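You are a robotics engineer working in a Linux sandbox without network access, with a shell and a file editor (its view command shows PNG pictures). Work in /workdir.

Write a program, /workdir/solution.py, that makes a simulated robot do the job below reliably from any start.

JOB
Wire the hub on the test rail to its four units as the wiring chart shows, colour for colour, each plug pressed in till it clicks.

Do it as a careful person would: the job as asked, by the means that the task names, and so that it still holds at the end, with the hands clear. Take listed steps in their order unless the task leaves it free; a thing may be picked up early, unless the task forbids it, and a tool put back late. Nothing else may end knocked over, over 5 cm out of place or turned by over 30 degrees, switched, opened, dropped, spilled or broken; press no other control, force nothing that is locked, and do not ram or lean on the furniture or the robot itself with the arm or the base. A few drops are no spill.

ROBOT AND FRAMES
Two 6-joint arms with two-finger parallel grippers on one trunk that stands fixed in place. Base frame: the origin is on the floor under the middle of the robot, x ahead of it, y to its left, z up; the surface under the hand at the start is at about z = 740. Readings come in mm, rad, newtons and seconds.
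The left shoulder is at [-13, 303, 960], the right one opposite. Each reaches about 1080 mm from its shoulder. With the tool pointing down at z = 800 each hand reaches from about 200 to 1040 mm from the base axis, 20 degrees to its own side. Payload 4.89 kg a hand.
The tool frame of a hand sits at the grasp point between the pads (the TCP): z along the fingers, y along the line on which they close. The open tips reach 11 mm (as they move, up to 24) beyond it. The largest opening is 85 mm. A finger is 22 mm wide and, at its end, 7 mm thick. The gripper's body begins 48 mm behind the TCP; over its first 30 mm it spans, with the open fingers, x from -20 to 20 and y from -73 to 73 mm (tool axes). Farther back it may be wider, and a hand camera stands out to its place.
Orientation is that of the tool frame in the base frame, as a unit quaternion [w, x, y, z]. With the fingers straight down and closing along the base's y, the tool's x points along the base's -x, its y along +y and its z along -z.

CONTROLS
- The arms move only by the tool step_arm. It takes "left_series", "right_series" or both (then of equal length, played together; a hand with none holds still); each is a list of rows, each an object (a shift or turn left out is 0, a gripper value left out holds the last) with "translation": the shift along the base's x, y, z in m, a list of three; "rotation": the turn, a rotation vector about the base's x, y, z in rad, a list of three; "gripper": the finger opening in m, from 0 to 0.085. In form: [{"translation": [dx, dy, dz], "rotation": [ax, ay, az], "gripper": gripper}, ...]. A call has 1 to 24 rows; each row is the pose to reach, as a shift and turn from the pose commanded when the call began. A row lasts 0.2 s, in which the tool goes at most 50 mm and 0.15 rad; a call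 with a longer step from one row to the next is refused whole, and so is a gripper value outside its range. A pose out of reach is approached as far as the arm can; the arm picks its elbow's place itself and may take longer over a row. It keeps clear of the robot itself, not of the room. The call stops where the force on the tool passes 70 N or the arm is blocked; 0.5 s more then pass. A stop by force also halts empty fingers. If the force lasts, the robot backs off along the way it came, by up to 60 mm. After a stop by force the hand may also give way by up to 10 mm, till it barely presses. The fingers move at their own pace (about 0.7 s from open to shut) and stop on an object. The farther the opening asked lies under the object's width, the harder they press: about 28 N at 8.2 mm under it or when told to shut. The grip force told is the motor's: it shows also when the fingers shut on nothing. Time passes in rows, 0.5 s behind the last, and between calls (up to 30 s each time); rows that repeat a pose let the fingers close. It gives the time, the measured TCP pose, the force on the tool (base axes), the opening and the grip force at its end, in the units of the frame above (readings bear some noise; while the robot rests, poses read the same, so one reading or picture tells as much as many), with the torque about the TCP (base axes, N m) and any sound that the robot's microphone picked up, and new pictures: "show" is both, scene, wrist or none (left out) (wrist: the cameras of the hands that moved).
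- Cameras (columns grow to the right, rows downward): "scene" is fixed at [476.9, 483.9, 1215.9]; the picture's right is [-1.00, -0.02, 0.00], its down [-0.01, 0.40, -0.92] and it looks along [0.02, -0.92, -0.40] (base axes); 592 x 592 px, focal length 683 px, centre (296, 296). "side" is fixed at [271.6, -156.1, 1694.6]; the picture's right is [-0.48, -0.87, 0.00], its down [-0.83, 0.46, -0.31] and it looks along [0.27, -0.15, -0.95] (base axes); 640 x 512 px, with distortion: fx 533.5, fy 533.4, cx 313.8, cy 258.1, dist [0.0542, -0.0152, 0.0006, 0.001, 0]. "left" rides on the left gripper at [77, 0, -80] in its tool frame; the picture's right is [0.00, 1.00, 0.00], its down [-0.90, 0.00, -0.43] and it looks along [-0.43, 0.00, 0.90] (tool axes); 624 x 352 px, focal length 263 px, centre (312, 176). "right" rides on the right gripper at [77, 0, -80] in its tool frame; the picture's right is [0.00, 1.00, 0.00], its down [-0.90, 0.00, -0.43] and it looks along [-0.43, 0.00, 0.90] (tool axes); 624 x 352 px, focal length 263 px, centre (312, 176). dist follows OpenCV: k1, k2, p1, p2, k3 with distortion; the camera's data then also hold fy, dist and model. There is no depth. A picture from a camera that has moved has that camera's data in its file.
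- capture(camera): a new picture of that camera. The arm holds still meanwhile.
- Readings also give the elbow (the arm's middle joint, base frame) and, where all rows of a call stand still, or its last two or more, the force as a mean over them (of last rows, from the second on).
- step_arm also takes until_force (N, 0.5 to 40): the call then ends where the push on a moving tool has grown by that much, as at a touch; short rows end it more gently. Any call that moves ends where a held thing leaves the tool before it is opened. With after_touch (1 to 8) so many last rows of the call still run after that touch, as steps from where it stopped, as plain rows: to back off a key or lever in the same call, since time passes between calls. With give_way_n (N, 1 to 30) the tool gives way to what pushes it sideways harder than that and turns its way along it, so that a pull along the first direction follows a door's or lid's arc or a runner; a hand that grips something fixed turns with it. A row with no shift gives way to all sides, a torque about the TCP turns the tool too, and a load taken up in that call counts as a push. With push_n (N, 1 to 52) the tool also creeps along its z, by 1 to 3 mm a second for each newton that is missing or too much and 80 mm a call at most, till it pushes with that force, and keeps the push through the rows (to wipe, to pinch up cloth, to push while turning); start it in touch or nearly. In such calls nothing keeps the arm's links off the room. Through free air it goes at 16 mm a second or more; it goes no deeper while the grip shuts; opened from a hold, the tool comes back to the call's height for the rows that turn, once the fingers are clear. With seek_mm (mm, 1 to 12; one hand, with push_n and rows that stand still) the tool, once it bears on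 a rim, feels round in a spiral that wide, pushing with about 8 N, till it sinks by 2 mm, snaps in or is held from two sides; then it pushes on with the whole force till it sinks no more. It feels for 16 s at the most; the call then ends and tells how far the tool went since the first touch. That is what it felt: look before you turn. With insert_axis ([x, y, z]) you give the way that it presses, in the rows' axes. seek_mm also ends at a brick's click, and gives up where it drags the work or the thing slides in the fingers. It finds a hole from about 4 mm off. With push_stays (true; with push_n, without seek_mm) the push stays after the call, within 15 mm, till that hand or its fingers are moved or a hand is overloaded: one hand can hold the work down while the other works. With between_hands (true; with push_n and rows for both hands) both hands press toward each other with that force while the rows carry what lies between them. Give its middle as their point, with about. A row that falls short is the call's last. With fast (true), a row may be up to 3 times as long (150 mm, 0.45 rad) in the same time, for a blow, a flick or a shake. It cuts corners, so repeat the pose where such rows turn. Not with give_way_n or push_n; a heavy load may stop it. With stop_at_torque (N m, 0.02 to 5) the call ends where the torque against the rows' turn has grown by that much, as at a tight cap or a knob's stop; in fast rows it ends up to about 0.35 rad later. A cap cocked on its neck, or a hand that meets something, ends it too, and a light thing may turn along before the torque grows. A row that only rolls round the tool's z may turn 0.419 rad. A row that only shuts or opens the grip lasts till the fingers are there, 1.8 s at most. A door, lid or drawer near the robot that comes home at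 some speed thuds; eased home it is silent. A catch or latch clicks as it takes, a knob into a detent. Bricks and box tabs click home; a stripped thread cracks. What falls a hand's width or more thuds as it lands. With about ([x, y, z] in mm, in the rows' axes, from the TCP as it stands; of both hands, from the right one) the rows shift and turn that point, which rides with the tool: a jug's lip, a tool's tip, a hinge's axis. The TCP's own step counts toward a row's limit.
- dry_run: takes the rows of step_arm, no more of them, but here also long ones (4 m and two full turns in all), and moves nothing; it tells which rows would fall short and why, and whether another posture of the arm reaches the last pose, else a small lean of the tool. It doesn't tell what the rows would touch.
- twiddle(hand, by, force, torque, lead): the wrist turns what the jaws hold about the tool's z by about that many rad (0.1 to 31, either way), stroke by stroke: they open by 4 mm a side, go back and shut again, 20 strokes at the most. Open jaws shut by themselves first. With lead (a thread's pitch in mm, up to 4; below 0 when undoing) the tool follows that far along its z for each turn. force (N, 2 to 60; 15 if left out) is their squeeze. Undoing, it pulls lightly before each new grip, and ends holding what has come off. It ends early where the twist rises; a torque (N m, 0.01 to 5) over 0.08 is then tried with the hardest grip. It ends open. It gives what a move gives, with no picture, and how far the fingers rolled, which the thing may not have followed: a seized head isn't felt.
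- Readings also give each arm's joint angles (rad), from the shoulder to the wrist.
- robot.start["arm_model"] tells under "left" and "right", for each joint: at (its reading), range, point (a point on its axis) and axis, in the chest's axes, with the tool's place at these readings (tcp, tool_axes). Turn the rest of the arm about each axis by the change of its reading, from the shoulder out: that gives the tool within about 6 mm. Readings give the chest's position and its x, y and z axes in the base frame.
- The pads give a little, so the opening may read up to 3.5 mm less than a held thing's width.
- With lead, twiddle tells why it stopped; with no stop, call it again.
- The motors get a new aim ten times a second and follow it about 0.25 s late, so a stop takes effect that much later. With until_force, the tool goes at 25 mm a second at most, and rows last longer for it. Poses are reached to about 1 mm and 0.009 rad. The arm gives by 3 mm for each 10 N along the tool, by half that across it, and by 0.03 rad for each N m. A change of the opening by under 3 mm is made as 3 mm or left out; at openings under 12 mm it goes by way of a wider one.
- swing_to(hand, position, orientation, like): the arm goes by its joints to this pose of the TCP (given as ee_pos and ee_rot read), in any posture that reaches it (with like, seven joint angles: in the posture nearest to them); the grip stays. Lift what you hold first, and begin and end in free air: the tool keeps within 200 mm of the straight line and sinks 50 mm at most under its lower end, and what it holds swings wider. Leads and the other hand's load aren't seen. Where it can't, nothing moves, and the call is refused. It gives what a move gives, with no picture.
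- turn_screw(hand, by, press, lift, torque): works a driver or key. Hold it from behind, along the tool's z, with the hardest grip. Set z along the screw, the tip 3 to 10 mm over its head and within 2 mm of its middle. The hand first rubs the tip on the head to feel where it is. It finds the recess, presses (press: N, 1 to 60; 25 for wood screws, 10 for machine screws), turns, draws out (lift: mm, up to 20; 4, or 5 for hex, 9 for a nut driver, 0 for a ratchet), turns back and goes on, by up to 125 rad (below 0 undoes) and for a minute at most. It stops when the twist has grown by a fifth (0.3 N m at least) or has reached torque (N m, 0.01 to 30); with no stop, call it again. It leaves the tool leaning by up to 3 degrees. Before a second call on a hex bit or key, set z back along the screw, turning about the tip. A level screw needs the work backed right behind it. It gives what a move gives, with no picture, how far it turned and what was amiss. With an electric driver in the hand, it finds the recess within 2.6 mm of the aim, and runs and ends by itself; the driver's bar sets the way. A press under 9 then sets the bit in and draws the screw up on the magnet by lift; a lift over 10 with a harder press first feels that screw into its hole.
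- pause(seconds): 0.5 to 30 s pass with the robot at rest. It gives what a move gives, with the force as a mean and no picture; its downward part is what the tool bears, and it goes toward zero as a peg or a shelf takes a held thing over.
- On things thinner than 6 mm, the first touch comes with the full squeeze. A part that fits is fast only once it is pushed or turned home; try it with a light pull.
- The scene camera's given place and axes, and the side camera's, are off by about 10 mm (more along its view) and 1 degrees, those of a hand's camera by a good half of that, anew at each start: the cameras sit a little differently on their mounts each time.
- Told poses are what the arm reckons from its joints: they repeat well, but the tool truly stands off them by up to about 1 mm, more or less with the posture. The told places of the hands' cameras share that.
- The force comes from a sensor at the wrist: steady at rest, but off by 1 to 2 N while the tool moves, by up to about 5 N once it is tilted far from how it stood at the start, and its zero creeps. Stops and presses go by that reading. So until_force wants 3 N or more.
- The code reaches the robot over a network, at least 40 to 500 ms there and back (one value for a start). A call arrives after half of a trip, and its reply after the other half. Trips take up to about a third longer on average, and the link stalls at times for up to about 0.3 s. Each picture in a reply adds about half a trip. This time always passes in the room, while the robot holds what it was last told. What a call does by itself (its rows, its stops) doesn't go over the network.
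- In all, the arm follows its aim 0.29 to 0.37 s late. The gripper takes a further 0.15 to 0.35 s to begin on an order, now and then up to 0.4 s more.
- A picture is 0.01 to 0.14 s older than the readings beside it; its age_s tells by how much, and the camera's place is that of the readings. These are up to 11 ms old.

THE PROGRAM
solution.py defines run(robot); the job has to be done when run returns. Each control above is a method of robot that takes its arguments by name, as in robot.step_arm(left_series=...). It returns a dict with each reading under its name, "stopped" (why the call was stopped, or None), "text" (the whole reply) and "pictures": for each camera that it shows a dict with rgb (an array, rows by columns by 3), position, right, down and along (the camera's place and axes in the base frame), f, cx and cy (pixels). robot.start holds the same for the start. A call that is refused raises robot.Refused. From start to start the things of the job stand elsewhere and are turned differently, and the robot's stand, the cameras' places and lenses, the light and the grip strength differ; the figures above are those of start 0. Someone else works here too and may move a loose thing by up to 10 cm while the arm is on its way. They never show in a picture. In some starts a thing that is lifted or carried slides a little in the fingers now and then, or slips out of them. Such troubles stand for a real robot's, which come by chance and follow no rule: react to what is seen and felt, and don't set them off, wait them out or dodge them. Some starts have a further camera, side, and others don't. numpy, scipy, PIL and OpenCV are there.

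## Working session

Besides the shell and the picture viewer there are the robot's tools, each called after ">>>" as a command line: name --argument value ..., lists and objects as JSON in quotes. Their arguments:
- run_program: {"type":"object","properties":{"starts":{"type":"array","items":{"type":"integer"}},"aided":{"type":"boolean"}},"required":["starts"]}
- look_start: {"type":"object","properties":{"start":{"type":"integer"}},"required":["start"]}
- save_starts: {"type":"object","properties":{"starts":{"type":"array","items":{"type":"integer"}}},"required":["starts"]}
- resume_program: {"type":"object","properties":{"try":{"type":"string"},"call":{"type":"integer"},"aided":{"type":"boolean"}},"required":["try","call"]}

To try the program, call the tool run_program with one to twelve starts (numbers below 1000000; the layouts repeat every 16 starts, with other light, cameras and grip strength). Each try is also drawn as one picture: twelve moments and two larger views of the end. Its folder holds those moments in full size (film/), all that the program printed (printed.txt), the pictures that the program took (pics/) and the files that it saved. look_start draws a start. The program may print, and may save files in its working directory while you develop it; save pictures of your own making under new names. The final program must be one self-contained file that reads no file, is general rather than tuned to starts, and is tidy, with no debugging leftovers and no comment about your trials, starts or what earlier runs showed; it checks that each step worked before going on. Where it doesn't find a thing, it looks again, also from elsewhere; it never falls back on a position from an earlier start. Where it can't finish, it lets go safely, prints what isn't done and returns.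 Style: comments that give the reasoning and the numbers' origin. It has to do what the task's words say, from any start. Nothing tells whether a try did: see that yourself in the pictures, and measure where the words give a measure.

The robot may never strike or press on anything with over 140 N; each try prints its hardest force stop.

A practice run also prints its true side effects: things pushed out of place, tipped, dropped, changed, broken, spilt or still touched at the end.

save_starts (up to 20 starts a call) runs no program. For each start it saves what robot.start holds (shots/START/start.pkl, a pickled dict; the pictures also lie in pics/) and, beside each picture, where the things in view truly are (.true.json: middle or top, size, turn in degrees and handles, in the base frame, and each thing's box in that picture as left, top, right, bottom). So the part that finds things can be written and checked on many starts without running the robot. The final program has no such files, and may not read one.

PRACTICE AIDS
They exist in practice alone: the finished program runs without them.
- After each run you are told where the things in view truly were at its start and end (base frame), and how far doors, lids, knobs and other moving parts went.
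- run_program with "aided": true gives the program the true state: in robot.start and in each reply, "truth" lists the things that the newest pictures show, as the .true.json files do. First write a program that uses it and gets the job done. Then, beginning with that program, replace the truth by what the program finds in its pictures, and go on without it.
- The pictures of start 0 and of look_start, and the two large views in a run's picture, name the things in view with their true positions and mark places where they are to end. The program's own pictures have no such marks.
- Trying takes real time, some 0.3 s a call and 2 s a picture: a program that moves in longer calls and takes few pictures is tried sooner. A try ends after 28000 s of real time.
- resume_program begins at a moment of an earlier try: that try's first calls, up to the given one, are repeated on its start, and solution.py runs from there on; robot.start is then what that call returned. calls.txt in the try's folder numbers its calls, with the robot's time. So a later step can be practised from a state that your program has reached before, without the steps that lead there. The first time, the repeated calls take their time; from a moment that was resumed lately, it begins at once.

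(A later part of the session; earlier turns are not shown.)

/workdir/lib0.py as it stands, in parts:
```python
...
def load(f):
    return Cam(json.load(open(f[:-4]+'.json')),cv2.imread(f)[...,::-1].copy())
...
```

>>> run_program --starts '[0]' --aided true

```text
start 0: the program ran to its end; ended at 52 s after 26 calls; force stops 0; side effects: rail green lead a is still touched; picture: runs/008_start0/film.png
truly, at the start (base frame, mm): red signal lead middle [569.0, -298.0, 743.0]; red lead plug middle [663.0, -274.0, 745.0], turned -90.0 degrees; red lead plug middle [663.0, -322.0, 745.0], turned -90.0 degrees; yellow signal lead middle [551.0, -53.0, 743.0]; yellow lead plug middle [646.0, -34.0, 745.0], turned -93.0 degrees; yellow lead plug middle [644.0, -82.0, 745.0], turned -93.0 degrees; green signal lead middle [533.0, -487.0, 743.0]; green lead plug middle [616.0, -438.0, 745.0], turned -73.0 degrees; green lead plug middle [629.0, -484.0, 745.0], turned -73.0 degrees; blue signal lead middle [564.0, -174.0, 743.0]; blue lead plug middle [661.0, -174.0, 745.0], turned -105.0 degrees; blue lead plug middle [648.0, -221.0, 745.0], turned -105.0 degrees; tail servo middle [587.0, 78.0, 762.0], turned 0.0 degrees; tail servo middle [587.0, 130.0, 762.0], turned 0.0 degrees; servo arm middle [487.0, 181.0, 759.0], turned -90.0 degrees; thumb nut middle [487.0, 235.0, 764.0], turned -90.0 degrees
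truly, at the end (base frame, mm): red signal lead middle [569.0, -298.0, 743.0]; red lead plug middle [663.0, -274.0, 745.0], turned -90.0 degrees; red lead plug middle [663.0, -322.0, 745.0], turned -90.0 degrees; yellow signal lead middle [551.0, -53.0, 743.0]; yellow lead plug middle [646.0, -34.0, 745.0], turned -93.0 degrees; yellow lead plug middle [644.0, -82.0, 745.0], turned -93.0 degrees; green signal lead middle [516.0, -343.0, 842.0]; green lead plug middle [605.0, -320.0, 930.0], turned -90.0 degrees; green lead plug middle [550.0, -444.0, 752.0], turned 173.0 degrees; blue signal lead middle [564.0, -174.0, 743.0]; blue lead plug middle [661.0, -174.0, 745.0], turned -105.0 degrees; blue lead plug middle [648.0, -221.0, 745.0], turned -105.0 degrees; wiring chart middle [845.0, -331.0, 873.0], turned -91.0 degrees; servo arm middle [487.0, 289.0, 759.0], turned -90.0 degrees; thumb nut middle [487.0, 235.0, 764.0], turned -90.0 degrees; clamp bar middle [487.0, 385.0, 746.0], turned -90.0 degrees
(600, -438, 780) ([605.0, -439.0, 760.0], -90.0, 90) ([629.0, -484.0, 745.0], -75.0, 90)
(560, -438, 780) ([565.0, -438.0, 760.0], -90.0, 90) ([606.0, -484.0, 745.0], -77.0, 90)
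(520, -438, 780) ([525.0, -438.0, 760.0], -90.0, 90) ([566.0, -483.0, 745.0], -77.0, 90)
(480, -438, 780) ([485.0, -438.0, 760.0], -90.0, 90) ([526.0, -483.0, 745.0], -76.0, 90)
(480, -400, 780) ([485.0, -400.0, 760.0], -90.0, 90) ([517.0, -480.0, 745.0], -90.0, 90)
(480, -360, 780) ([485.0, -360.0, 760.0], -90.0, 90) ([509.0, -473.0, 745.0], -105.0, 90)
(480, -320, 780) ([485.0, -320.0, 760.0], -90.0, 90) ([496.0, -459.0, 745.0], -117.0, 90)
(480, -360, 780) ([485.0, -360.0, 760.0], -90.0, 90) ([490.0, -453.0, 745.0], -108.0, 90)
(480, -400, 780) ([485.0, -400.0, 760.0], -90.0, 90) ([485.0, -450.0, 745.0], -98.0, 90)
(480, -400, 814) ([485.0, -400.0, 794.0], -90.0, 90) ([484.0, -451.0, 745.0], -95.0, 90)
(480, -400, 835) ([485.0, -400.0, 815.0], -90.0, 90) ([484.0, -452.0, 746.0], -95.0, 90)
(520, -400, 835) ([525.0, -400.0, 815.0], -90.0, 90) ([508.0, -465.0, 747.0], -108.0, 90)
(560, -400, 835) ([565.0, -400.0, 815.0], -90.0, 90) ([532.0, -482.0, 747.0], -121.0, 90)
(600, -400, 835) ([605.0, -400.0, 815.0], -90.0, 90) ([546.0, -496.0, 747.0], -137.0, 90)
(640, -400, 835) ([645.0, -400.0, 815.0], -90.0, 90) ([553.0, -506.0, 747.0], -153.0, 90)
(660, -400, 814) ([665.0, -400.0, 794.0], -90.0, 90) ([556.0, -509.0, 746.0], -157.0, 90)
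(660, -360, 835) ([665.0, -360.0, 815.0], -90.0, 90) ([557.0, -509.0, 746.0], -163.0, 90)
(660, -320, 835) ([665.0, -320.0, 815.0], -90.0, 90) ([562.0, -491.0, 747.0], -166.0, 90)
(600, -320, 860) ([605.0, -320.0, 840.0], -90.0, 90) ([558.0, -473.0, 748.0], -148.0, 90)
(600, -320, 900) ([605.0, -320.0, 880.0], -90.0, 90) ([556.0, -464.0, 750.0], -161.0, 79)
(600, -320, 950) ([605.0, -320.0, 930.0], -90.0, 90) ([550.0, -444.0, 752.0], 174.0, 60)
```

>>> save_starts --starts '[16,17,18,19,20,21,22,23,24,25,26,27,28,29,30,31,32,33,34,35]'

```text
shots/16: start.pkl, pics/000_scene.true.json, pics/000_right.true.json, pics/000_left.true.json, pics/000_side.true.json
shots/17: start.pkl, pics/000_scene.true.json, pics/000_right.true.json, pics/000_left.true.json, pics/000_side.true.json
shots/18: start.pkl, pics/000_scene.true.json, pics/000_right.true.json, pics/000_left.true.json, pics/000_side.true.json
shots/19: start.pkl, pics/000_scene.true.json, pics/000_right.true.json, pics/000_left.true.json, pics/000_side.true.json
shots/20: start.pkl, pics/000_scene.true.json, pics/000_right.true.json, pics/000_left.true.json, pics/000_side.true.json
shots/21: start.pkl, pics/000_scene.true.json, pics/000_right.true.json, pics/000_left.true.json, pics/000_side.true.json
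shots/22: start.pkl, pics/000_scene.true.json, pics/000_right.true.json, pics/000_left.true.json, pics/000_side.true.json
shots/23: start.pkl, pics/000_scene.true.json, pics/000_right.true.json, pics/000_left.true.json, pics/000_side.true.json
shots/24: start.pkl, pics/000_scene.true.json, pics/000_right.true.json, pics/000_left.true.json, pics/000_side.true.json
shots/25: start.pkl, pics/000_scene.true.json, pics/000_right.true.json, pics/000_left.true.json, pics/000_side.true.json
shots/26: start.pkl, pics/000_scene.true.json, pics/000_right.true.json, pics/000_left.true.json, pics/000_side.true.json
shots/27: start.pkl, pics/000_scene.true.json, pics/000_right.true.json, pics/000_left.true.json, pics/000_side.true.json
shots/28: start.pkl, pics/000_scene.true.json, pics/000_right.true.json, pics/000_left.true.json, pics/000_side.true.json
shots/29: start.pkl, pics/000_scene.true.json, pics/000_right.true.json, pics/000_left.true.json, pics/000_side.true.json
shots/30: start.pkl, pics/000_scene.true.json, pics/000_right.true.json, pics/000_left.true.json, pics/000_side.true.json
shots/31: start.pkl, pics/000_scene.true.json, pics/000_right.true.json, pics/000_left.true.json, pics/000_side.true.json
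shots/32: start.pkl, pics/000_scene.true.json, pics/000_right.true.json, pics/000_left.true.json, pics/000_side.true.json
shots/33: start.pkl, pics/000_scene.true.json, pics/000_right.true.json, pics/000_left.true.json, pics/000_side.true.json
shots/34: start.pkl, pics/000_scene.true.json, pics/000_right.true.json, pics/000_left.true.json, pics/000_side.true.json
shots/35: start.pkl, pics/000_scene.true.json, pics/000_right.true.json, pics/000_left.true.json, pics/000_side.true.json
```

```bash
cd /workdir; python3 -c "
import pickle,numpy as np,cv2
ims=[]
for s in range(36):
    d=pickle.load(open(f'shots/{s}/start.pkl','rb'))
    im=d['pictures']['right']['rgb']; 
    print(s,im.shape[:2],d['pictures']['right']['f'],'dist' in d['pictures']['right'],np.median(im[20:100,330:500].reshape(-1,3),0),end=' | ')
    o=np.ascontiguousarray(im[130:330,230:540])
    cv2.putText(o,str(s),(5,20),0,0.6,(255,255,0),2)
    ims.append(o)
cv2.imwrite('v/a.png',np.vstack([np.hstack(ims[i*6:i*6+6]) for i in range(6)])[...,::-1])
"
```

```text
0 (352, 624) 263.2 False [116. 120. 112.] | 1 (352, 624) 263.2 False [115. 119. 109.] | 2 (352, 624) 263.2 False [108. 111. 104.] | 3 (352, 624) 263.2 False [124. 133. 126.] | 4 (352, 624) 263.2 False [125. 128. 121.] | 5 (352, 624) 263.2 False [131. 150. 152.] | 6 (352, 624) 263.2 False [103. 111. 109.] | 7 (352, 624) 263.2 False [116. 118. 111.] | 8 (352, 624) 263.2 False [109. 114. 108.] | 9 (352, 624) 263.2 False [117. 119. 107.] | 10 (352, 624) 263.2 False [119. 123. 115.] | 11 (352, 624) 263.2 False [106. 110. 103.] | 12 (352, 624) 263.2 False [136. 143. 139.] | 13 (352, 624) 263.2 False [125. 135. 131.] | 14 (352, 624) 263.2 False [125. 129. 122.] | 15 (352, 624) 263.2 False [163. 155. 139.] | 16 (352, 624) 263.2 False [125. 131. 126.] | 17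 (352, 624) 263.2 False [128. 129. 121.] | 18 (352, 624) 263.2 False [110. 116. 107.] | 19 (352, 624) 263.2 False [123. 142. 139.] | 20 (352, 624) 263.2 False [109. 119. 113.] | 21 (352, 624) 263.2 False [151. 150. 141.] | 22 (352, 624) 263.2 False [105. 113. 111.] | 23 (352, 624) 263.2 False [105. 118. 112.] | 24 (352, 624) 263.2 False [119. 126. 120.] | 25 (352, 624) 263.2 False [126. 140. 146.] | 26 (352, 624) 263.2 False [117. 128. 123.] | 27 (352, 624) 263.2 False [121. 126. 125.] | 28 (352, 624) 263.2 False [118. 126. 117.] | 29 (352, 624) 263.2 False [117. 131. 131.] | 30 (352, 624) 263.2 False [110. 113. 106.] | 31 (352, 624) 263.2 False [109. 112. 106.] | 32 (352, 624) 263.2 False [117. 124. 112.] | 33 (352, 624) 263.2 False [111. 110.  99.] | 34 (352, 624) 263.2 False [116. 133. 130.] | 35 (352, 624) 263.2 False [154. 162. 156.] | 
```

View /workdir/v/a.png

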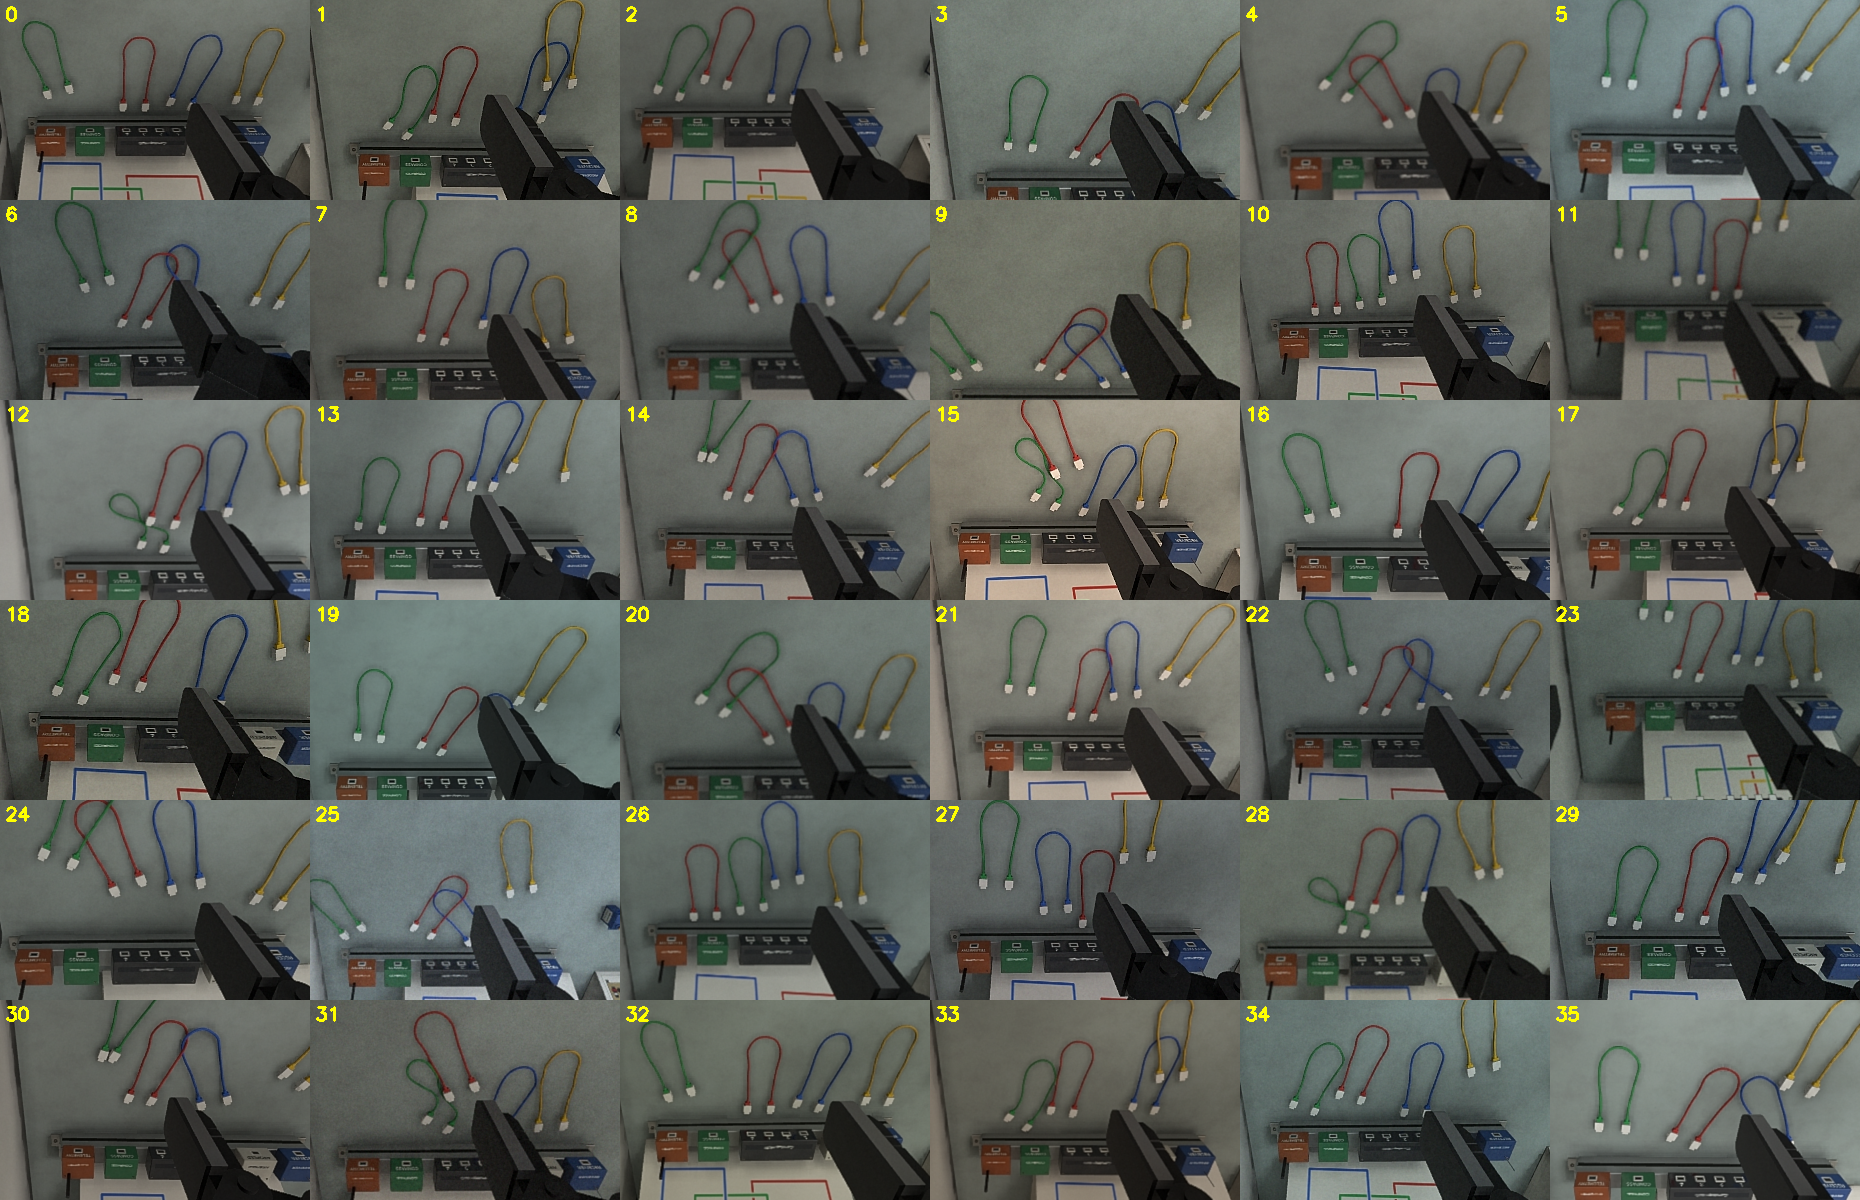

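```bash
mkdir -p /workdir/src; cd /workdir
cat > src/a_base.py <<'EOF'
import itertools

import cv2
import numpy as np
from scipy import ndimage
from scipy.optimize import least_squares
from scipy.spatial import cKDTree
from scipy.spatial.transform import Rotation

# ---------------------------------------------------------------------------------------------
# The things of the job. Lengths are in mm, measured in calibrated hand-camera pictures.
# ---------------------------------------------------------------------------------------------

# Where each socket sits along the rail, from the hub's middle, positive to the robot's left.
SOCKETS = {"RECEIVER": 205.0, "AIRSPEED": 125.0, "HUB 1": 51.0, "HUB 2": 17.0,
           "HUB 3": -17.0, "HUB 4": -51.0, "COMPASS": -125.0, "TELEMETRY": -205.0}
COLOURS = ("red", "yellow", "green", "blue")
SOCKET_HEIGHT = 54.2        # a socket's middle above the bench
BENCH_GUESS = 740.0         # given with the task; the calibration measures it anew

UP = np.array([0.0, 0.0, 1.0])
TOOL_DOWN = np.diag([-1.0, 1.0, -1.0])      # fingers down, closing along y, camera behind


def turn(yaw=0.0, pitch=0.0, roll=0.0):
    """Rotation from degrees: about z, then nose (x) up, then about the nose."""
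    return Rotation.from_euler("ZYX", [yaw, -pitch, roll], degrees=True).as_matrix()


def angles(rot):
    """The (yaw, pitch, roll) that turn() would take."""
    return Rotation.from_matrix(rot).as_euler("ZYX", degrees=True) * [1, -1, 1]


def spin(vector):
    return Rotation.from_rotvec(vector).as_matrix()


class Pose:
    """A place and axes (the columns of rot)."""

    def __init__(self, pos, rot):
        self.pos, self.rot = np.array(pos, float), np.array(rot, float)

    def __matmul__(self, other):
        return Pose(self.to_world(other.pos), self.rot @ other.rot)

    def inverse(self):
        return Pose(-self.pos @ self.rot, self.rot.T)

    def to_world(self, points):
        return np.asarray(points) @ self.rot.T + self.pos

    def to_local(self, points):
        return (np.asarray(points) - self.pos) @ self.rot

    def shifted(self, by):
        return Pose(self.pos + by, self.rot)

    def nudged(self, step):
        """Moved by step[:3] and turned by step[3:], both in its own axes."""
        return self @ Pose(step[:3], spin(step[3:]))
EOF
cat > src/b_hand.py <<'EOF'


# ---------------------------------------------------------------------------------------------
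# Moving a hand
# ---------------------------------------------------------------------------------------------

class Hand:
    """One arm, driven to absolute poses. step_arm counts from the commanded pose, so that is
    kept here, apart from the measured one."""

    def __init__(self, robot, side):
        self.robot, self.side = robot, side
        self.reply = robot.start
        self.aim = self.pose
        self.mount = np.zeros(6)    # how the camera truly sits, against its told place

    @property
    def pose(self):
        w, x, y, z = self.reply[self.side + "_ee_rot"]
        return Pose(self.reply[self.side + "_ee_pos"], Rotation.from_quat([x, y, z, w]).as_matrix())

    @property
    def width(self):
        return self.reply[self.side + "_grip_width"]

    @property
    def force(self):
        return np.array(self.reply.get(self.side + "_mean force") or self.reply[self.side + "_ft_force"])

    @property
    def clicked(self):
        return any(word in str(self.reply.get("heard")) for word in ("snap", "click"))

    def move(self, *targets, step=40.0, grip=None, rest=1, show="none", **options):
        """Go straight through the targets, by `step` mm a row at most, and rest for some rows.
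        Returns False if the robot stopped on the way."""
        path, last = [], self.aim
        for target in targets:
            shift = target.pos - last.pos
            swing = Rotation.from_matrix(target.rot @ last.rot.T).as_rotvec()
            count = int(max(1, np.ceil(np.linalg.norm(shift) / step), np.ceil(np.linalg.norm(swing) / 0.13)))
            path += [Pose(last.pos + shift * k / count, spin(swing * k / count) @ last.rot)
                     for k in range(1, count + 1)]
            last = target
        path += [last] * rest
        while path:
            part, path = path[:24], path[24:]
            rows = [{"translation": ((p.pos - self.aim.pos) / 1000).tolist(),
                     "rotation": Rotation.from_matrix(p.rot @ self.aim.rot.T).as_rotvec().tolist()}
                    for p in part]
            if grip is not None:
                rows[0]["gripper"] = grip / 1000
            self.reply = self.robot.step_arm(**{self.side + "_series": rows},
                                             show="none" if path else show, **options)
            if self.reply["stopped"]:
                self.aim = self.pose
                return False
            self.aim = part[-1]
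        return True

    def look(self, *targets, **options):
        """Go through the targets and take a picture, once the arm (0.37 s late) has settled."""
        self.move(*targets, rest=2, show="wrist", **options)
        if self.side not in self.reply["pictures"]:
            self.move(rest=2, show="wrist")
        return View(self.reply["pictures"][self.side], self.pose, self.width, self.mount)
EOF
cat > src/c_view.py <<'EOF'


# ---------------------------------------------------------------------------------------------
# Pictures
# ---------------------------------------------------------------------------------------------

def sample(image, pixels):
    """Bilinear values at an array of (column, row); 0 outside the picture."""
    flat = np.asarray(pixels, np.float32).reshape(-1, 2)
    count = len(flat)
    grid = np.zeros((count // 1024 + 1) * 1024 * 2, np.float32)    # remap takes no longer rows
    grid[:2 * count] = flat.ravel()
    values = cv2.remap(image, grid.reshape(-1, 1024, 2), None, cv2.INTER_LINEAR)
    return values.reshape((-1,) + image.shape[2:])[:count].reshape(np.shape(pixels)[:-1] + image.shape[2:])


class View:
    """One picture of a hand camera, with the camera's corrected pose."""

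    def __init__(self, picture, tool, opening, mount):
        self.rgb = np.asarray(picture["rgb"], np.float32)
        u, _, vt = np.linalg.svd(np.array([picture["right"], picture["down"], picture["along"]], float).T)
        self.told = Pose(picture["position"], u @ vt)
        self.camera = self.told.nudged(mount)
        self.focal = float(picture["f"])
        self.centre = np.array([picture["cx"], picture["cy"]]) - 0.5    # pixel middles count from 0
        self.tool, self.opening = tool, opening

    def project(self, points, camera=None):
        local = (camera or self.camera).to_local(points)
        return local[..., :2] / np.maximum(local[..., 2:], 1.0) * self.focal + self.centre

    def rays(self, pixels):
        flat = (np.asarray(pixels, float) - self.centre) / self.focal
        return np.concatenate([flat, np.ones_like(flat[..., :1])], -1) @ self.camera.rot.T

    def on_level(self, pixels, height):
        """Where the pixels' rays meet a level plane."""
        rays = self.rays(pixels)
        return self.camera.pos + rays * (height - self.camera.pos[2]) / np.minimum(rays[..., 2:], -1e-3)
EOF
cat > src/d_rail.py <<'EOF'


# ---------------------------------------------------------------------------------------------
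# The rail. Its frame lies on the bench under the hub's middle, in the plane of the sockets:
# x points into the sockets, y to the left along the rail, z up.
# ---------------------------------------------------------------------------------------------

def socket_point(name):
    return np.array([0.0, SOCKETS[name], SOCKET_HEIGHT])


def socket_match(view, rail, middle, reach_y, reach_z, per_mm):
    """How much each place of the front plane, within reach of `middle` (rail frame), looks like
    a socket: a light frame of 16 x 11 round a dark slot of 12 x 7. Rows run up, columns left."""
    def grid(half_y, half_z):
        ny, nz = round(half_y * per_mm), round(half_z * per_mm)
        return np.meshgrid(np.arange(-ny, ny + 1) / per_mm, np.arange(-nz, nz + 1) / per_mm)

    y, z = grid(8, 5)
    pattern = cv2.GaussianBlur(np.float32((abs(y) > 6.0) | (abs(z) > 3.5)), (0, 0), 0.5 * per_mm)
    pattern -= pattern.mean()
    y, z = grid(8 + reach_y, 5 + reach_z)
    pixels = view.project(rail.to_world(middle + np.stack([0 * y, y, z], -1)))
    # The darkest channel keeps the white frame and dims the units' colours.
    patch = sample(view.rgb.min(axis=2), pixels)
    ones = np.ones_like(pattern) / pattern.size
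    mean, square, product = (cv2.matchTemplate(a, b, cv2.TM_CCORR) for a, b in
                             ((patch, ones), (patch ** 2, ones), (patch, pattern / pattern.size)))
    # A normalised correlation; 4 grey levels are added to the spread so that grain scores low.
    return product / (pattern.std() * np.sqrt(np.maximum(square - mean ** 2, 0) + 4.0 ** 2))


def search_rail(view, guess, reach_x, reach_y, yaws, heights):
    """The rail pose near `guess` whose eight sockets fit one picture best, and the mean match."""
    xs = np.arange(-reach_x, reach_x + 1, 2.0)
    span = reach_y + 260
    scores = np.float32([socket_match(view, guess, np.array([x, 0, SOCKET_HEIGHT]), span, 0, 2)[0] for x in xs])
    scores = ndimage.maximum_filter(np.clip(scores, 0, 1), (1, 3))
    eye = guess.to_local(view.camera.pos)
    best = (-1.0, guess)
    for yaw, height in itertools.product(yaws, heights):
        # Sockets at another height show on this plane as a row that is scaled about the camera.
        scale = (eye[2] - SOCKET_HEIGHT) / (eye[2] - SOCKET_HEIGHT - height)
        total = 0
        for along in SOCKETS.values():
            dx, dy, _ = scale * along * turn(yaw)[:, 1]
            total += cv2.warpAffine(scores, np.float32([[1, 0, -2 * dy], [0, 1, -dx / 2]]), scores.shape[::-1])
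        row, column = np.unravel_index(np.argmax(total), total.shape)
        if total.max() / 8 > best[0]:
            middle = eye[:2] + (np.array([xs[row], column / 2 - span]) - eye[:2]) / scale
            best = (total.max() / 8, guess @ Pose([*middle, height], turn(yaw)))
    return best[1], best[0]


def spot_socket(view, rail, name, reach):
    """A socket's middle as this picture shows it (rail frame), or None if it isn't plain."""
    per_mm = 4
    match = socket_match(view, rail, socket_point(name), reach, reach, per_mm)
    row, column = np.unravel_index(np.argmax(match), match.shape)
    if match.max() < 0.65 or not (0 < row < match.shape[0] - 1 and 0 < column < match.shape[1] - 1):
        return None

    def peak(a, b, c):
        return 0.5 * (a - c) / (a - 2 * b + c - 1e-9)

    dy = column + peak(*match[row, column - 1:column + 2])
    dz = row + peak(*match[row - 1:row + 2, column])
    return socket_point(name) + [0, dy / per_mm - reach, dz / per_mm - reach]


def fit_rail_and_mount(views, rails):
    """Adjust the rail's pose and the camera's mounting together to the sockets in all views.
    `rails` holds a rough rail pose for each view. Returns rail, mount, sightings, miss in px."""
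    rail, unknowns = rails[-1], np.zeros(10)

    def moved(x):
        return rail @ Pose(x[6:9], turn(x[9]))

    for reach in (4, 2):
        seen = []
        for view, rough in zip(views, rails):
            spots = {name: spot_socket(view, rough, name, reach) for name in SOCKETS}
            seen += [(view, socket_point(name), view.project(rough.to_world(spot)))
                     for name, spot in spots.items() if spot is not None]

        def misses(x):
            cameras = {view: view.told.nudged(x[:6]) for view in views}
            pose = moved(x)
            pixels = [view.project(pose.to_world(point), cameras[view]) - pixel for view, point, pixel in seen]
            # The mounting is stated to be off by about 6 mm and 0.01 rad; a sighting by 0.3 px.
            return np.concatenate(pixels + [0.3 * x[:3] / 6, 0.3 * x[3:6] / 0.01])

        fit = least_squares(misses, unknowns, loss="soft_l1", f_scale=0.4, x_scale=[1, 1, 1, .01, .01, .01, 1, 1, 1, 1])
        unknowns = fit.x
        for view in views:
            view.camera = view.told.nudged(unknowns[:6])
        rails = [moved(unknowns)] * len(views)
    return moved(unknowns), unknowns[:6], len(seen), float(np.median(abs(fit.fun)))
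EOF
cat > src/collect.py <<'EOF'

import pickle, time
def tool_for(rail, cam_xyz, yaw=0, pitch=0, roll=0):
    rot = rail.rot @ turn(yaw, pitch, roll) @ TOOL_DOWN
    return Pose(rail.to_world(cam_xyz) - rot @ [77, 0, -80], rot)
def run(robot):
    L, H = Hand(robot, "left"), Hand(robot, "right")
    L.move(Pose([420, 330, 1120], TOOL_DOWN))
    log=[]
    def look(*a,**k):
        v=H.look(*a,**k); log.append(H.reply); return v
    guess = Pose([740, -270, 740], np.eye(3))
    v = look(Pose([620, -270, 930], turn(0, 25) @ TOOL_DOWN), grip=0)
    t=time.process_time()
    rail, score = search_rail(v, guess, 130, 130, np.arange(-12, 13, 1.), np.arange(-24, 25, 3.))
    print('first', rail.pos.round(1), angles(rail.rot)[0].round(1), round(score, 2), time.process_time()-t)
    views, rails = [v], [rail]
    for c, a in [((-170, 130, 165), (-25, 35, 0)), ((-150, 90, 200), (15, 20, 0)), ((-190, 0, 150), (0, 42, 0)), ((-150, -90, 200), (-15, 20, 0)), ((-170, -130, 165), (25, 35, 0)), ((-105, 0, 210), (0, 8, 0))]:
        v = look(tool_for(rail, c, *a))
        r, s = search_rail(v, rail, 30, 30, np.arange(-3, 3.1, .5), np.arange(-12, 13, 2.))
        print(round(s, 2), r.pos.round(1), end=' ')
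        views.append(v); rails.append(r)
    rail, H.mount, n, miss = fit_rail_and_mount(views, rails)
    print('\nRAIL', rail.pos.round(2), angles(rail.rot)[0].round(2), H.mount.round(3), n, round(miss, 2))
    for c in [(-110, -190, 235), (-200, -120, 235), (-110, -40, 235), (-200, 40, 235), (-110, 120, 235), (-200, 190, 235)]:
        v=look(tool_for(rail, c, 0, -15))
    for t in v and [t for t in robot.start.get('truth', []) if 'lead plug' in t['name']][::3]:
        c = rail.to_local(t['centre'])
        for dy in (-45, 45):
            look(tool_for(rail, (c[0] - 60, c[1] + dy, 190), 0, -5))
    pickle.dump((log, rail.pos, rail.rot, H.mount), open('out.pkl', 'wb'))
EOF
cat src/a_base.py src/b_hand.py src/c_view.py src/d_rail.py src/collect.py > solution.py
python3 -c "
import solution as S,pickle,numpy as np,time
o=pickle.load(open('runs/002_start0/out.pkl','rb'))
for r in o[:3]:
    v=S.View(r['pictures']['right'],None,85,np.zeros(6))
    t=time.time()
    rail,s=S.search_rail(v,S.Pose([740,-270,740],np.eye(3)),130,130,np.arange(-12,13,1.),np.arange(-24,25,3.))
    print(rail.pos,S.angles(rail.rot),s,time.time()-t)
"
```

```text
[ 691.87484144 -265.94291755  737.        ] [ 0. -0.  0.] 0.6930146 3.8945438861846924
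[ 690.  -264.5  740. ] [ 0. -0.  0.] 0.47298756 3.723750352859497
[ 692.  -265.5  740. ] [ 0. -0.  0.] 0.6128539 3.518019199371338
```

>>> run_program --starts '[6,11,15,19,25,28]' --aided true

```text
start 6: the program ran to its end; ended at 49 s after 20 calls; force stops 7, the hardest at 75 N; side effects: rail green lead a is still touched; picture: runs/010_start6/film.png
truly, at the start (base frame, mm): red signal lead middle [549.0, -304.0, 744.0]; red lead plug middle [640.0, -308.0, 745.0], turned -110.0 degrees; red lead plug middle [636.0, -357.0, 745.0], turned -111.0 degrees; yellow signal lead middle [497.0, -68.0, 743.0]; yellow lead plug middle [594.0, -61.0, 745.0], turned -100.0 degrees; yellow lead plug middle [585.0, -108.0, 745.0], turned -100.0 degrees; green signal lead middle [455.0, -440.0, 743.0]; green lead plug middle [535.0, -387.0, 745.0], turned -71.0 degrees; green lead plug middle [551.0, -432.0, 745.0], turned -71.0 degrees; blue signal lead middle [532.0, -246.0, 746.0]; blue lead plug middle [623.0, -235.0, 746.0], turned -93.0 degrees; blue lead plug middle [595.0, -187.0, 749.0], turned 172.0 degrees; tail servo middle [587.0, 78.0, 762.0], turned 0.0 degrees; tail servo middle [587.0, 130.0, 762.0], turned 0.0 degrees; servo arm middle [487.0, 181.0, 759.0], turned -90.0 degrees; thumb nut middle [487.0, 235.0, 764.0], turned -90.0 degrees
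truly, at the end (base frame, mm): red signal lead middle [649.0, -205.0, 744.0]; red lead plug middle [631.0, -295.0, 745.0], turned 155.0 degrees; red lead plug middle [613.0, -294.0, 745.0], turned 170.0 degrees; yellow signal lead middle [500.0, -43.0, 743.0]; yellow lead plug middle [593.0, -61.0, 745.0], turned -111.0 degrees; yellow lead plug middle [583.0, -85.0, 745.0], turned -105.0 degrees; green signal lead middle [498.0, -134.0, 743.0]; green lead plug middle [608.0, -166.0, 745.0], turned -118.0 degrees; green lead plug middle [481.0, -248.0, 745.0], turned -174.0 degrees; blue signal lead middle [632.0, -145.0, 745.0]; blue lead plug middle [683.0, -229.0, 746.0], turned -157.0 degrees; blue lead plug middle [684.0, -127.0, 749.0], turned -153.0 degrees; wiring chart middle [852.0, -311.0, 873.0], turned -93.0 degrees; tail servo middle [587.0, 78.0, 762.0], turned 0.0 degrees; tail servo middle [587.0, 130.0, 762.0], turned 0.0 degrees; servo arm middle [487.0, 289.0, 759.0], turned -90.0 degrees
first [ 681.8 -372.7  716. ] 0.0 0.44 4.7729360430000005
0.52 [ 678.3 -348.6  710. ] 0.52 [ 692.1 -268.3  726. ] 0.53 [ 678.1 -281.7  708. ] 0.42 [ 684.7 -318.1  704. ] 0.62 [ 693.3 -268.3  726. ] 0.57 [ 688.2 -269.3  726. ] 
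RAIL [ 609.41 -289.64  623.64] -1.6 [ 0.  0. -0. -0. -0. -0.] 0 0.0

start 11: the program ran to its end; ended at 54 s after 20 calls; force stops 0; side effects: none; picture: runs/010_start11/film.png
truly, at the start (base frame, mm): red signal lead middle [579.0, -243.0, 743.0]; red lead plug middle [670.0, -212.0, 745.0], turned -86.0 degrees; red lead plug middle [674.0, -260.0, 745.0], turned -86.0 degrees; yellow signal lead middle [428.0, -187.0, 743.0]; yellow lead plug middle [519.0, -156.0, 745.0], turned -85.0 degrees; yellow lead plug middle [523.0, -204.0, 745.0], turned -85.0 degrees; green signal lead middle [485.0, -426.0, 743.0]; green lead plug middle [579.0, -409.0, 745.0], turned -94.0 degrees; green lead plug middle [576.0, -457.0, 745.0], turned -94.0 degrees; blue signal lead middle [544.0, -326.0, 743.0]; blue lead plug middle [635.0, -293.0, 745.0], turned -85.0 degrees; blue lead plug middle [640.0, -341.0, 745.0], turned -85.0 degrees; tail servo middle [587.0, 78.0, 762.0], turned 0.0 degrees; tail servo middle [587.0, 130.0, 762.0], turned 0.0 degrees; servo arm middle [487.0, 181.0, 759.0], turned -90.0 degrees; thumb nut middle [487.0, 235.0, 764.0], turned -90.0 degrees
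truly, at the end (base frame, mm): red signal lead middle [579.0, -243.0, 743.0]; red lead plug middle [670.0, -212.0, 745.0], turned -86.0 degrees; red lead plug middle [674.0, -260.0, 745.0], turned -86.0 degrees; yellow signal lead middle [428.0, -187.0, 743.0]; yellow lead plug middle [519.0, -156.0, 745.0], turned -85.0 degrees; yellow lead plug middle [523.0, -204.0, 745.0], turned -85.0 degrees; green signal lead middle [485.0, -426.0, 743.0]; green lead plug middle [579.0, -409.0, 745.0], turned -94.0 degrees; green lead plug middle [576.0, -457.0, 745.0], turned -94.0 degrees; blue signal lead middle [544.0, -326.0, 743.0]; blue lead plug middle [635.0, -293.0, 745.0], turned -85.0 degrees; blue lead plug middle [640.0, -341.0, 745.0], turned -85.0 degrees; wiring chart middle [862.0, -242.0, 873.0], turned -95.0 degrees; tail servo middle [587.0, 78.0, 762.0], turned 0.0 degrees; servo arm middle [487.0, 289.0, 759.0], turned -90.0 degrees; thumb nut middle [487.0, 235.0, 764.0], turned -90.0 degrees
first [ 684.1 -274.3  746. ] 0.0 0.66 5.014061198
0.6 [ 683.1 -272.6  744. ] 0.54 [ 686.1 -274.5  744. ] 0.64 [ 685.7 -274.3  742. ] 0.51 [ 684.1 -273.1  744. ] 0.61 [ 688.1 -274.8  742. ] 0.58 [ 685.4 -273.8  744. ] 
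RAIL [ 687.97 -269.39  740.72] 0.05 [2.469e+00 1.025e+00 4.409e+00 7.000e-03 8.000e-03 1.000e-03] 50 0.15

start 15: the program ran to its end; ended at 62 s after 20 calls; force stops 0; side effects: test rail is still touched; picture: runs/010_start15/film.png
truly, at the start (base frame, mm): red signal lead middle [474.0, -338.0, 743.0]; red lead plug middle [548.0, -275.0, 745.0], turned -64.0 degrees; red lead plug middle [569.0, -318.0, 745.0], turned -64.0 degrees; yellow signal lead middle [548.0, -122.0, 743.0]; yellow lead plug middle [640.0, -91.0, 745.0], turned -85.0 degrees; yellow lead plug middle [644.0, -139.0, 745.0], turned -85.0 degrees; green signal lead middle [556.0, -347.0, 743.0]; green lead plug middle [647.0, -312.0, 745.0], turned -120.0 degrees; green lead plug middle [623.0, -353.0, 745.0], turned -120.0 degrees; blue signal lead middle [578.0, -202.0, 743.0]; blue lead plug middle [675.0, -206.0, 745.0], turned -107.0 degrees; blue lead plug middle [661.0, -252.0, 745.0], turned -107.0 degrees; tail servo middle [587.0, 78.0, 762.0], turned 0.0 degrees; tail servo middle [587.0, 130.0, 762.0], turned 0.0 degrees; servo arm middle [487.0, 181.0, 759.0], turned -90.0 degrees; thumb nut middle [487.0, 235.0, 764.0], turned -90.0 degrees
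truly, at the end (base frame, mm): red signal lead middle [474.0, -338.0, 743.0]; red lead plug middle [548.0, -275.0, 745.0], turned -64.0 degrees; red lead plug middle [569.0, -318.0, 745.0], turned -64.0 degrees; yellow signal lead middle [548.0, -122.0, 743.0]; yellow lead plug middle [640.0, -91.0, 745.0], turned -85.0 degrees; yellow lead plug middle [644.0, -139.0, 745.0], turned -85.0 degrees; green signal lead middle [556.0, -347.0, 743.0]; green lead plug middle [647.0, -312.0, 745.0], turned -120.0 degrees; green lead plug middle [623.0, -353.0, 745.0], turned -120.0 degrees; blue signal lead middle [578.0, -202.0, 743.0]; blue lead plug middle [675.0, -206.0, 745.0], turned -107.0 degrees; blue lead plug middle [661.0, -252.0, 745.0], turned -107.0 degrees; wiring chart middle [859.0, -286.0, 873.0], turned -87.0 degrees; tail servo middle [587.0, 78.0, 762.0], turned 0.0 degrees; tail servo middle [587.0, 130.0, 762.0], turned 0.0 degrees; servo arm middle [487.0, 289.0, 759.0], turned -90.0 degrees
first [ 678.3 -274.8  728. ] 0.0 0.62 4.708633591
0.58 [ 675.6 -262.7  720. ] 0.59 [ 692.3 -272.9  738. ] 0.59 [ 676.2 -275.8  718. ] 0.53 [ 692.9 -275.5  736. ] 0.58 [ 679.9 -286.9  720. ] 0.7 [ 691.9 -273.8  736. ] 
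RAIL [ 714.41 -258.7   704.93] -0.4 [ 1.2563e+01 -3.3130e+00  3.7817e+01 -2.6000e-02  1.6000e-02  8.0000e-03] 11 0.16

start 19: the program ran to its end; ended at 58 s after 20 calls; force stops 0; side effects: none; picture: runs/010_start19/film.png
truly, at the start (base frame, mm): red signal lead middle [658.0, -272.0, 743.0]; red lead plug middle [753.0, -289.0, 745.0], turned -114.0 degrees; red lead plug middle [734.0, -333.0, 745.0], turned -114.0 degrees; yellow signal lead middle [537.0, -102.0, 743.0]; yellow lead plug middle [633.0, -108.0, 745.0], turned -108.0 degrees; yellow lead plug middle [619.0, -153.0, 745.0], turned -108.0 degrees; green signal lead middle [621.0, -431.0, 743.0]; green lead plug middle [716.0, -417.0, 745.0], turned -96.0 degrees; green lead plug middle [711.0, -465.0, 745.0], turned -96.0 degrees; blue signal lead middle [672.0, -175.0, 743.0]; blue lead plug middle [752.0, -117.0, 745.0], turned -74.0 degrees; blue lead plug middle [765.0, -163.0, 745.0], turned -74.0 degrees; tail servo middle [687.0, 78.0, 762.0], turned 0.0 degrees; servo arm middle [587.0, 181.0, 759.0], turned -90.0 degrees; tail servo middle [687.0, 130.0, 762.0], turned 0.0 degrees; thumb nut middle [587.0, 235.0, 764.0], turned -90.0 degrees
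truly, at the end (base frame, mm): red signal lead middle [658.0, -272.0, 743.0]; red lead plug middle [753.0, -289.0, 745.0], turned -114.0 degrees; red lead plug middle [734.0, -333.0, 745.0], turned -114.0 degrees; yellow signal lead middle [537.0, -102.0, 743.0]; yellow lead plug middle [633.0, -108.0, 745.0], turned -108.0 degrees; yellow lead plug middle [619.0, -153.0, 745.0], turned -108.0 degrees; green signal lead middle [621.0, -431.0, 743.0]; green lead plug middle [716.0, -417.0, 745.0], turned -96.0 degrees; green lead plug middle [711.0, -465.0, 745.0], turned -96.0 degrees; blue signal lead middle [672.0, -175.0, 743.0]; blue lead plug middle [752.0, -117.0, 745.0], turned -74.0 degrees; blue lead plug middle [765.0, -163.0, 745.0], turned -74.0 degrees; tail servo middle [687.0, 78.0, 762.0], turned 0.0 degrees; wiring chart middle [961.0, -145.0, 873.0], turned -90.0 degrees; tail servo middle [687.0, 130.0, 762.0], turned 0.0 degrees; servo arm middle [587.0, 181.0, 759.0], turned -90.0 degrees
first [ 793.2 -272.6  734. ] 0.0 0.61 5.095241463000001
0.75 [ 790.1 -273.7  736. ] 0.55 [ 791.2 -270.6  734. ] 0.76 [ 791.  -271.2  738. ] 0.57 [ 791.2 -273.1  734. ] 0.73 [ 790.8 -270.1  738. ] 0.56 [ 789.2 -272.1  734. ] 
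RAIL [ 785.8  -268.86  739.36] -0.01 [ 2.290e+00 -1.700e-02 -6.701e+00  1.000e-03  3.000e-03 -5.000e-03] 52 0.12

start 25: the program ran to its end; ended at 51 s after 20 calls; force stops 0; side effects: none; picture: runs/010_start25/film.png
truly, at the start (base frame, mm): red signal lead middle [653.0, -292.0, 744.0]; red lead plug middle [749.0, -315.0, 745.0], turned -117.0 degrees; red lead plug middle [723.0, -356.0, 745.0], turned -115.0 degrees; yellow signal lead middle [532.0, -157.0, 743.0]; yellow lead plug middle [616.0, -109.0, 745.0], turned -74.0 degrees; yellow lead plug middle [629.0, -155.0, 745.0], turned -74.0 degrees; green signal lead middle [657.0, -547.0, 743.0]; green lead plug middle [724.0, -479.0, 745.0], turned -59.0 degrees; green lead plug middle [749.0, -520.0, 745.0], turned -59.0 degrees; blue signal lead middle [683.0, -264.0, 743.0]; blue lead plug middle [743.0, -188.0, 745.0], turned -53.0 degrees; blue lead plug middle [771.0, -227.0, 745.0], turned -52.0 degrees; tail servo middle [687.0, 78.0, 762.0], turned 0.0 degrees; servo arm middle [587.0, 181.0, 759.0], turned -90.0 degrees
truly, at the end (base frame, mm): red signal lead middle [653.0, -292.0, 744.0]; red lead plug middle [749.0, -315.0, 745.0], turned -117.0 degrees; red lead plug middle [723.0, -356.0, 745.0], turned -115.0 degrees; yellow signal lead middle [532.0, -157.0, 743.0]; yellow lead plug middle [616.0, -109.0, 745.0], turned -74.0 degrees; yellow lead plug middle [629.0, -155.0, 745.0], turned -74.0 degrees; green signal lead middle [657.0, -547.0, 743.0]; green lead plug middle [724.0, -479.0, 745.0], turned -59.0 degrees; green lead plug middle [749.0, -520.0, 745.0], turned -59.0 degrees; blue signal lead middle [683.0, -264.0, 743.0]; blue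 lead plug middle [743.0, -188.0, 745.0], turned -53.0 degrees; blue lead plug middle [771.0, -227.0, 745.0], turned -52.0 degrees; wiring chart middle [968.0, -169.0, 873.0], turned -92.0 degrees; tail servo middle [687.0, 78.0, 762.0], turned 0.0 degrees; tail servo middle [687.0, 130.0, 762.0], turned 0.0 degrees; servo arm middle [587.0, 181.0, 759.0], turned -90.0 degrees
first [ 789.3 -276.9  743. ] 0.0 0.7 4.851321874
0.7 [ 785.3 -278.4  743. ] 0.6 [ 791.3 -277.4  743. ] 0.75 [ 789.3 -277.4  743. ] 0.47 [ 787.3 -277.4  743. ] 0.73 [ 791.3 -276.4  743. ] 0.68 [ 789.3 -277.4  743. ] 
RAIL [ 787.47 -269.79  740.28] -0.02 [ 8.861e+00 -2.042e+00  8.650e-01  5.000e-03 -4.000e-03  3.000e-03] 52 0.09

start 28: the program ran to its end; ended at 54 s after 20 calls; force stops 0; side effects: none; picture: runs/010_start28/film.png
truly, at the start (base frame, mm): red signal lead middle [556.0, -302.0, 743.0]; red lead plug middle [652.0, -296.0, 745.0], turned -100.0 degrees; red lead plug middle [643.0, -343.0, 745.0], turned -100.0 degrees; yellow signal lead middle [488.0, -135.0, 743.0]; yellow lead plug middle [572.0, -81.0, 745.0], turned -66.0 degrees; yellow lead plug middle [574.0, -114.0, 745.0], turned -60.0 degrees; green signal lead middle [640.0, -368.0, 743.0]; green lead plug middle [715.0, -308.0, 745.0], turned -103.0 degrees; green lead plug middle [704.0, -355.0, 745.0], turned -103.0 degrees; blue signal lead middle [533.0, -228.0, 743.0]; blue lead plug middle [623.0, -203.0, 745.0], turned -90.0 degrees; blue lead plug middle [630.0, -249.0, 745.0], turned -90.0 degrees; tail servo middle [637.0, 78.0, 762.0], turned 0.0 degrees; servo arm middle [537.0, 181.0, 759.0], turned -90.0 degrees; tail servo middle [637.0, 130.0, 762.0], turned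 0.0 degrees
truly, at the end (base frame, mm): red signal lead middle [556.0, -302.0, 743.0]; red lead plug middle [652.0, -296.0, 745.0], turned -100.0 degrees; red lead plug middle [643.0, -343.0, 745.0], turned -100.0 degrees; yellow signal lead middle [488.0, -135.0, 743.0]; yellow lead plug middle [572.0, -81.0, 745.0], turned -66.0 degrees; yellow lead plug middle [574.0, -114.0, 745.0], turned -60.0 degrees; green signal lead middle [640.0, -368.0, 743.0]; green lead plug middle [715.0, -308.0, 745.0], turned -103.0 degrees; green lead plug middle [704.0, -355.0, 745.0], turned -103.0 degrees; blue signal lead middle [533.0, -228.0, 743.0]; blue lead plug middle [623.0, -203.0, 745.0], turned -90.0 degrees; blue lead plug middle [630.0, -249.0, 745.0], turned -90.0 degrees; wiring chart middle [881.0, -181.0, 873.0], turned -90.0 degrees; tail servo middle [637.0, 78.0, 762.0], turned 0.0 degrees; tail servo middle [637.0, 130.0, 762.0], turned 0.0 degrees; servo arm middle [537.0, 181.0, 759.0], turned -90.0 degrees
first [ 735.2 -266.4  734. ] 0.0 0.67 4.992358183
0.73 [ 736.1 -265.5  736. ] 0.6 [ 733.2 -266.6  736. ] 0.81 [ 737.2 -266.4  734. ] 0.55 [ 735.2 -265.6  736. ] 0.72 [ 735.2 -267.4  734. ] 0.57 [ 733.9 -265.9  736. ] 
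RAIL [ 736.87 -269.55  740.76] 0.04 [-3.742e+00  4.272e+00 -1.876e+00 -7.000e-03  2.000e-03  2.000e-03] 52 0.09
```

```bash
cd /workdir; python3 -c "
import pickle,numpy as np,cv2
rows=[]
for s in (6,15,11):
    log=pickle.load(open(f'runs/010_start{s}/out.pkl','rb'))[0]
    rows.append(np.hstack([log[i]['pictures']['right']['rgb'] for i in (0,1,6)]))
cv2.imwrite('v/a.png',np.vstack(rows)[...,::-1])
"
```

```text
(no output)
```

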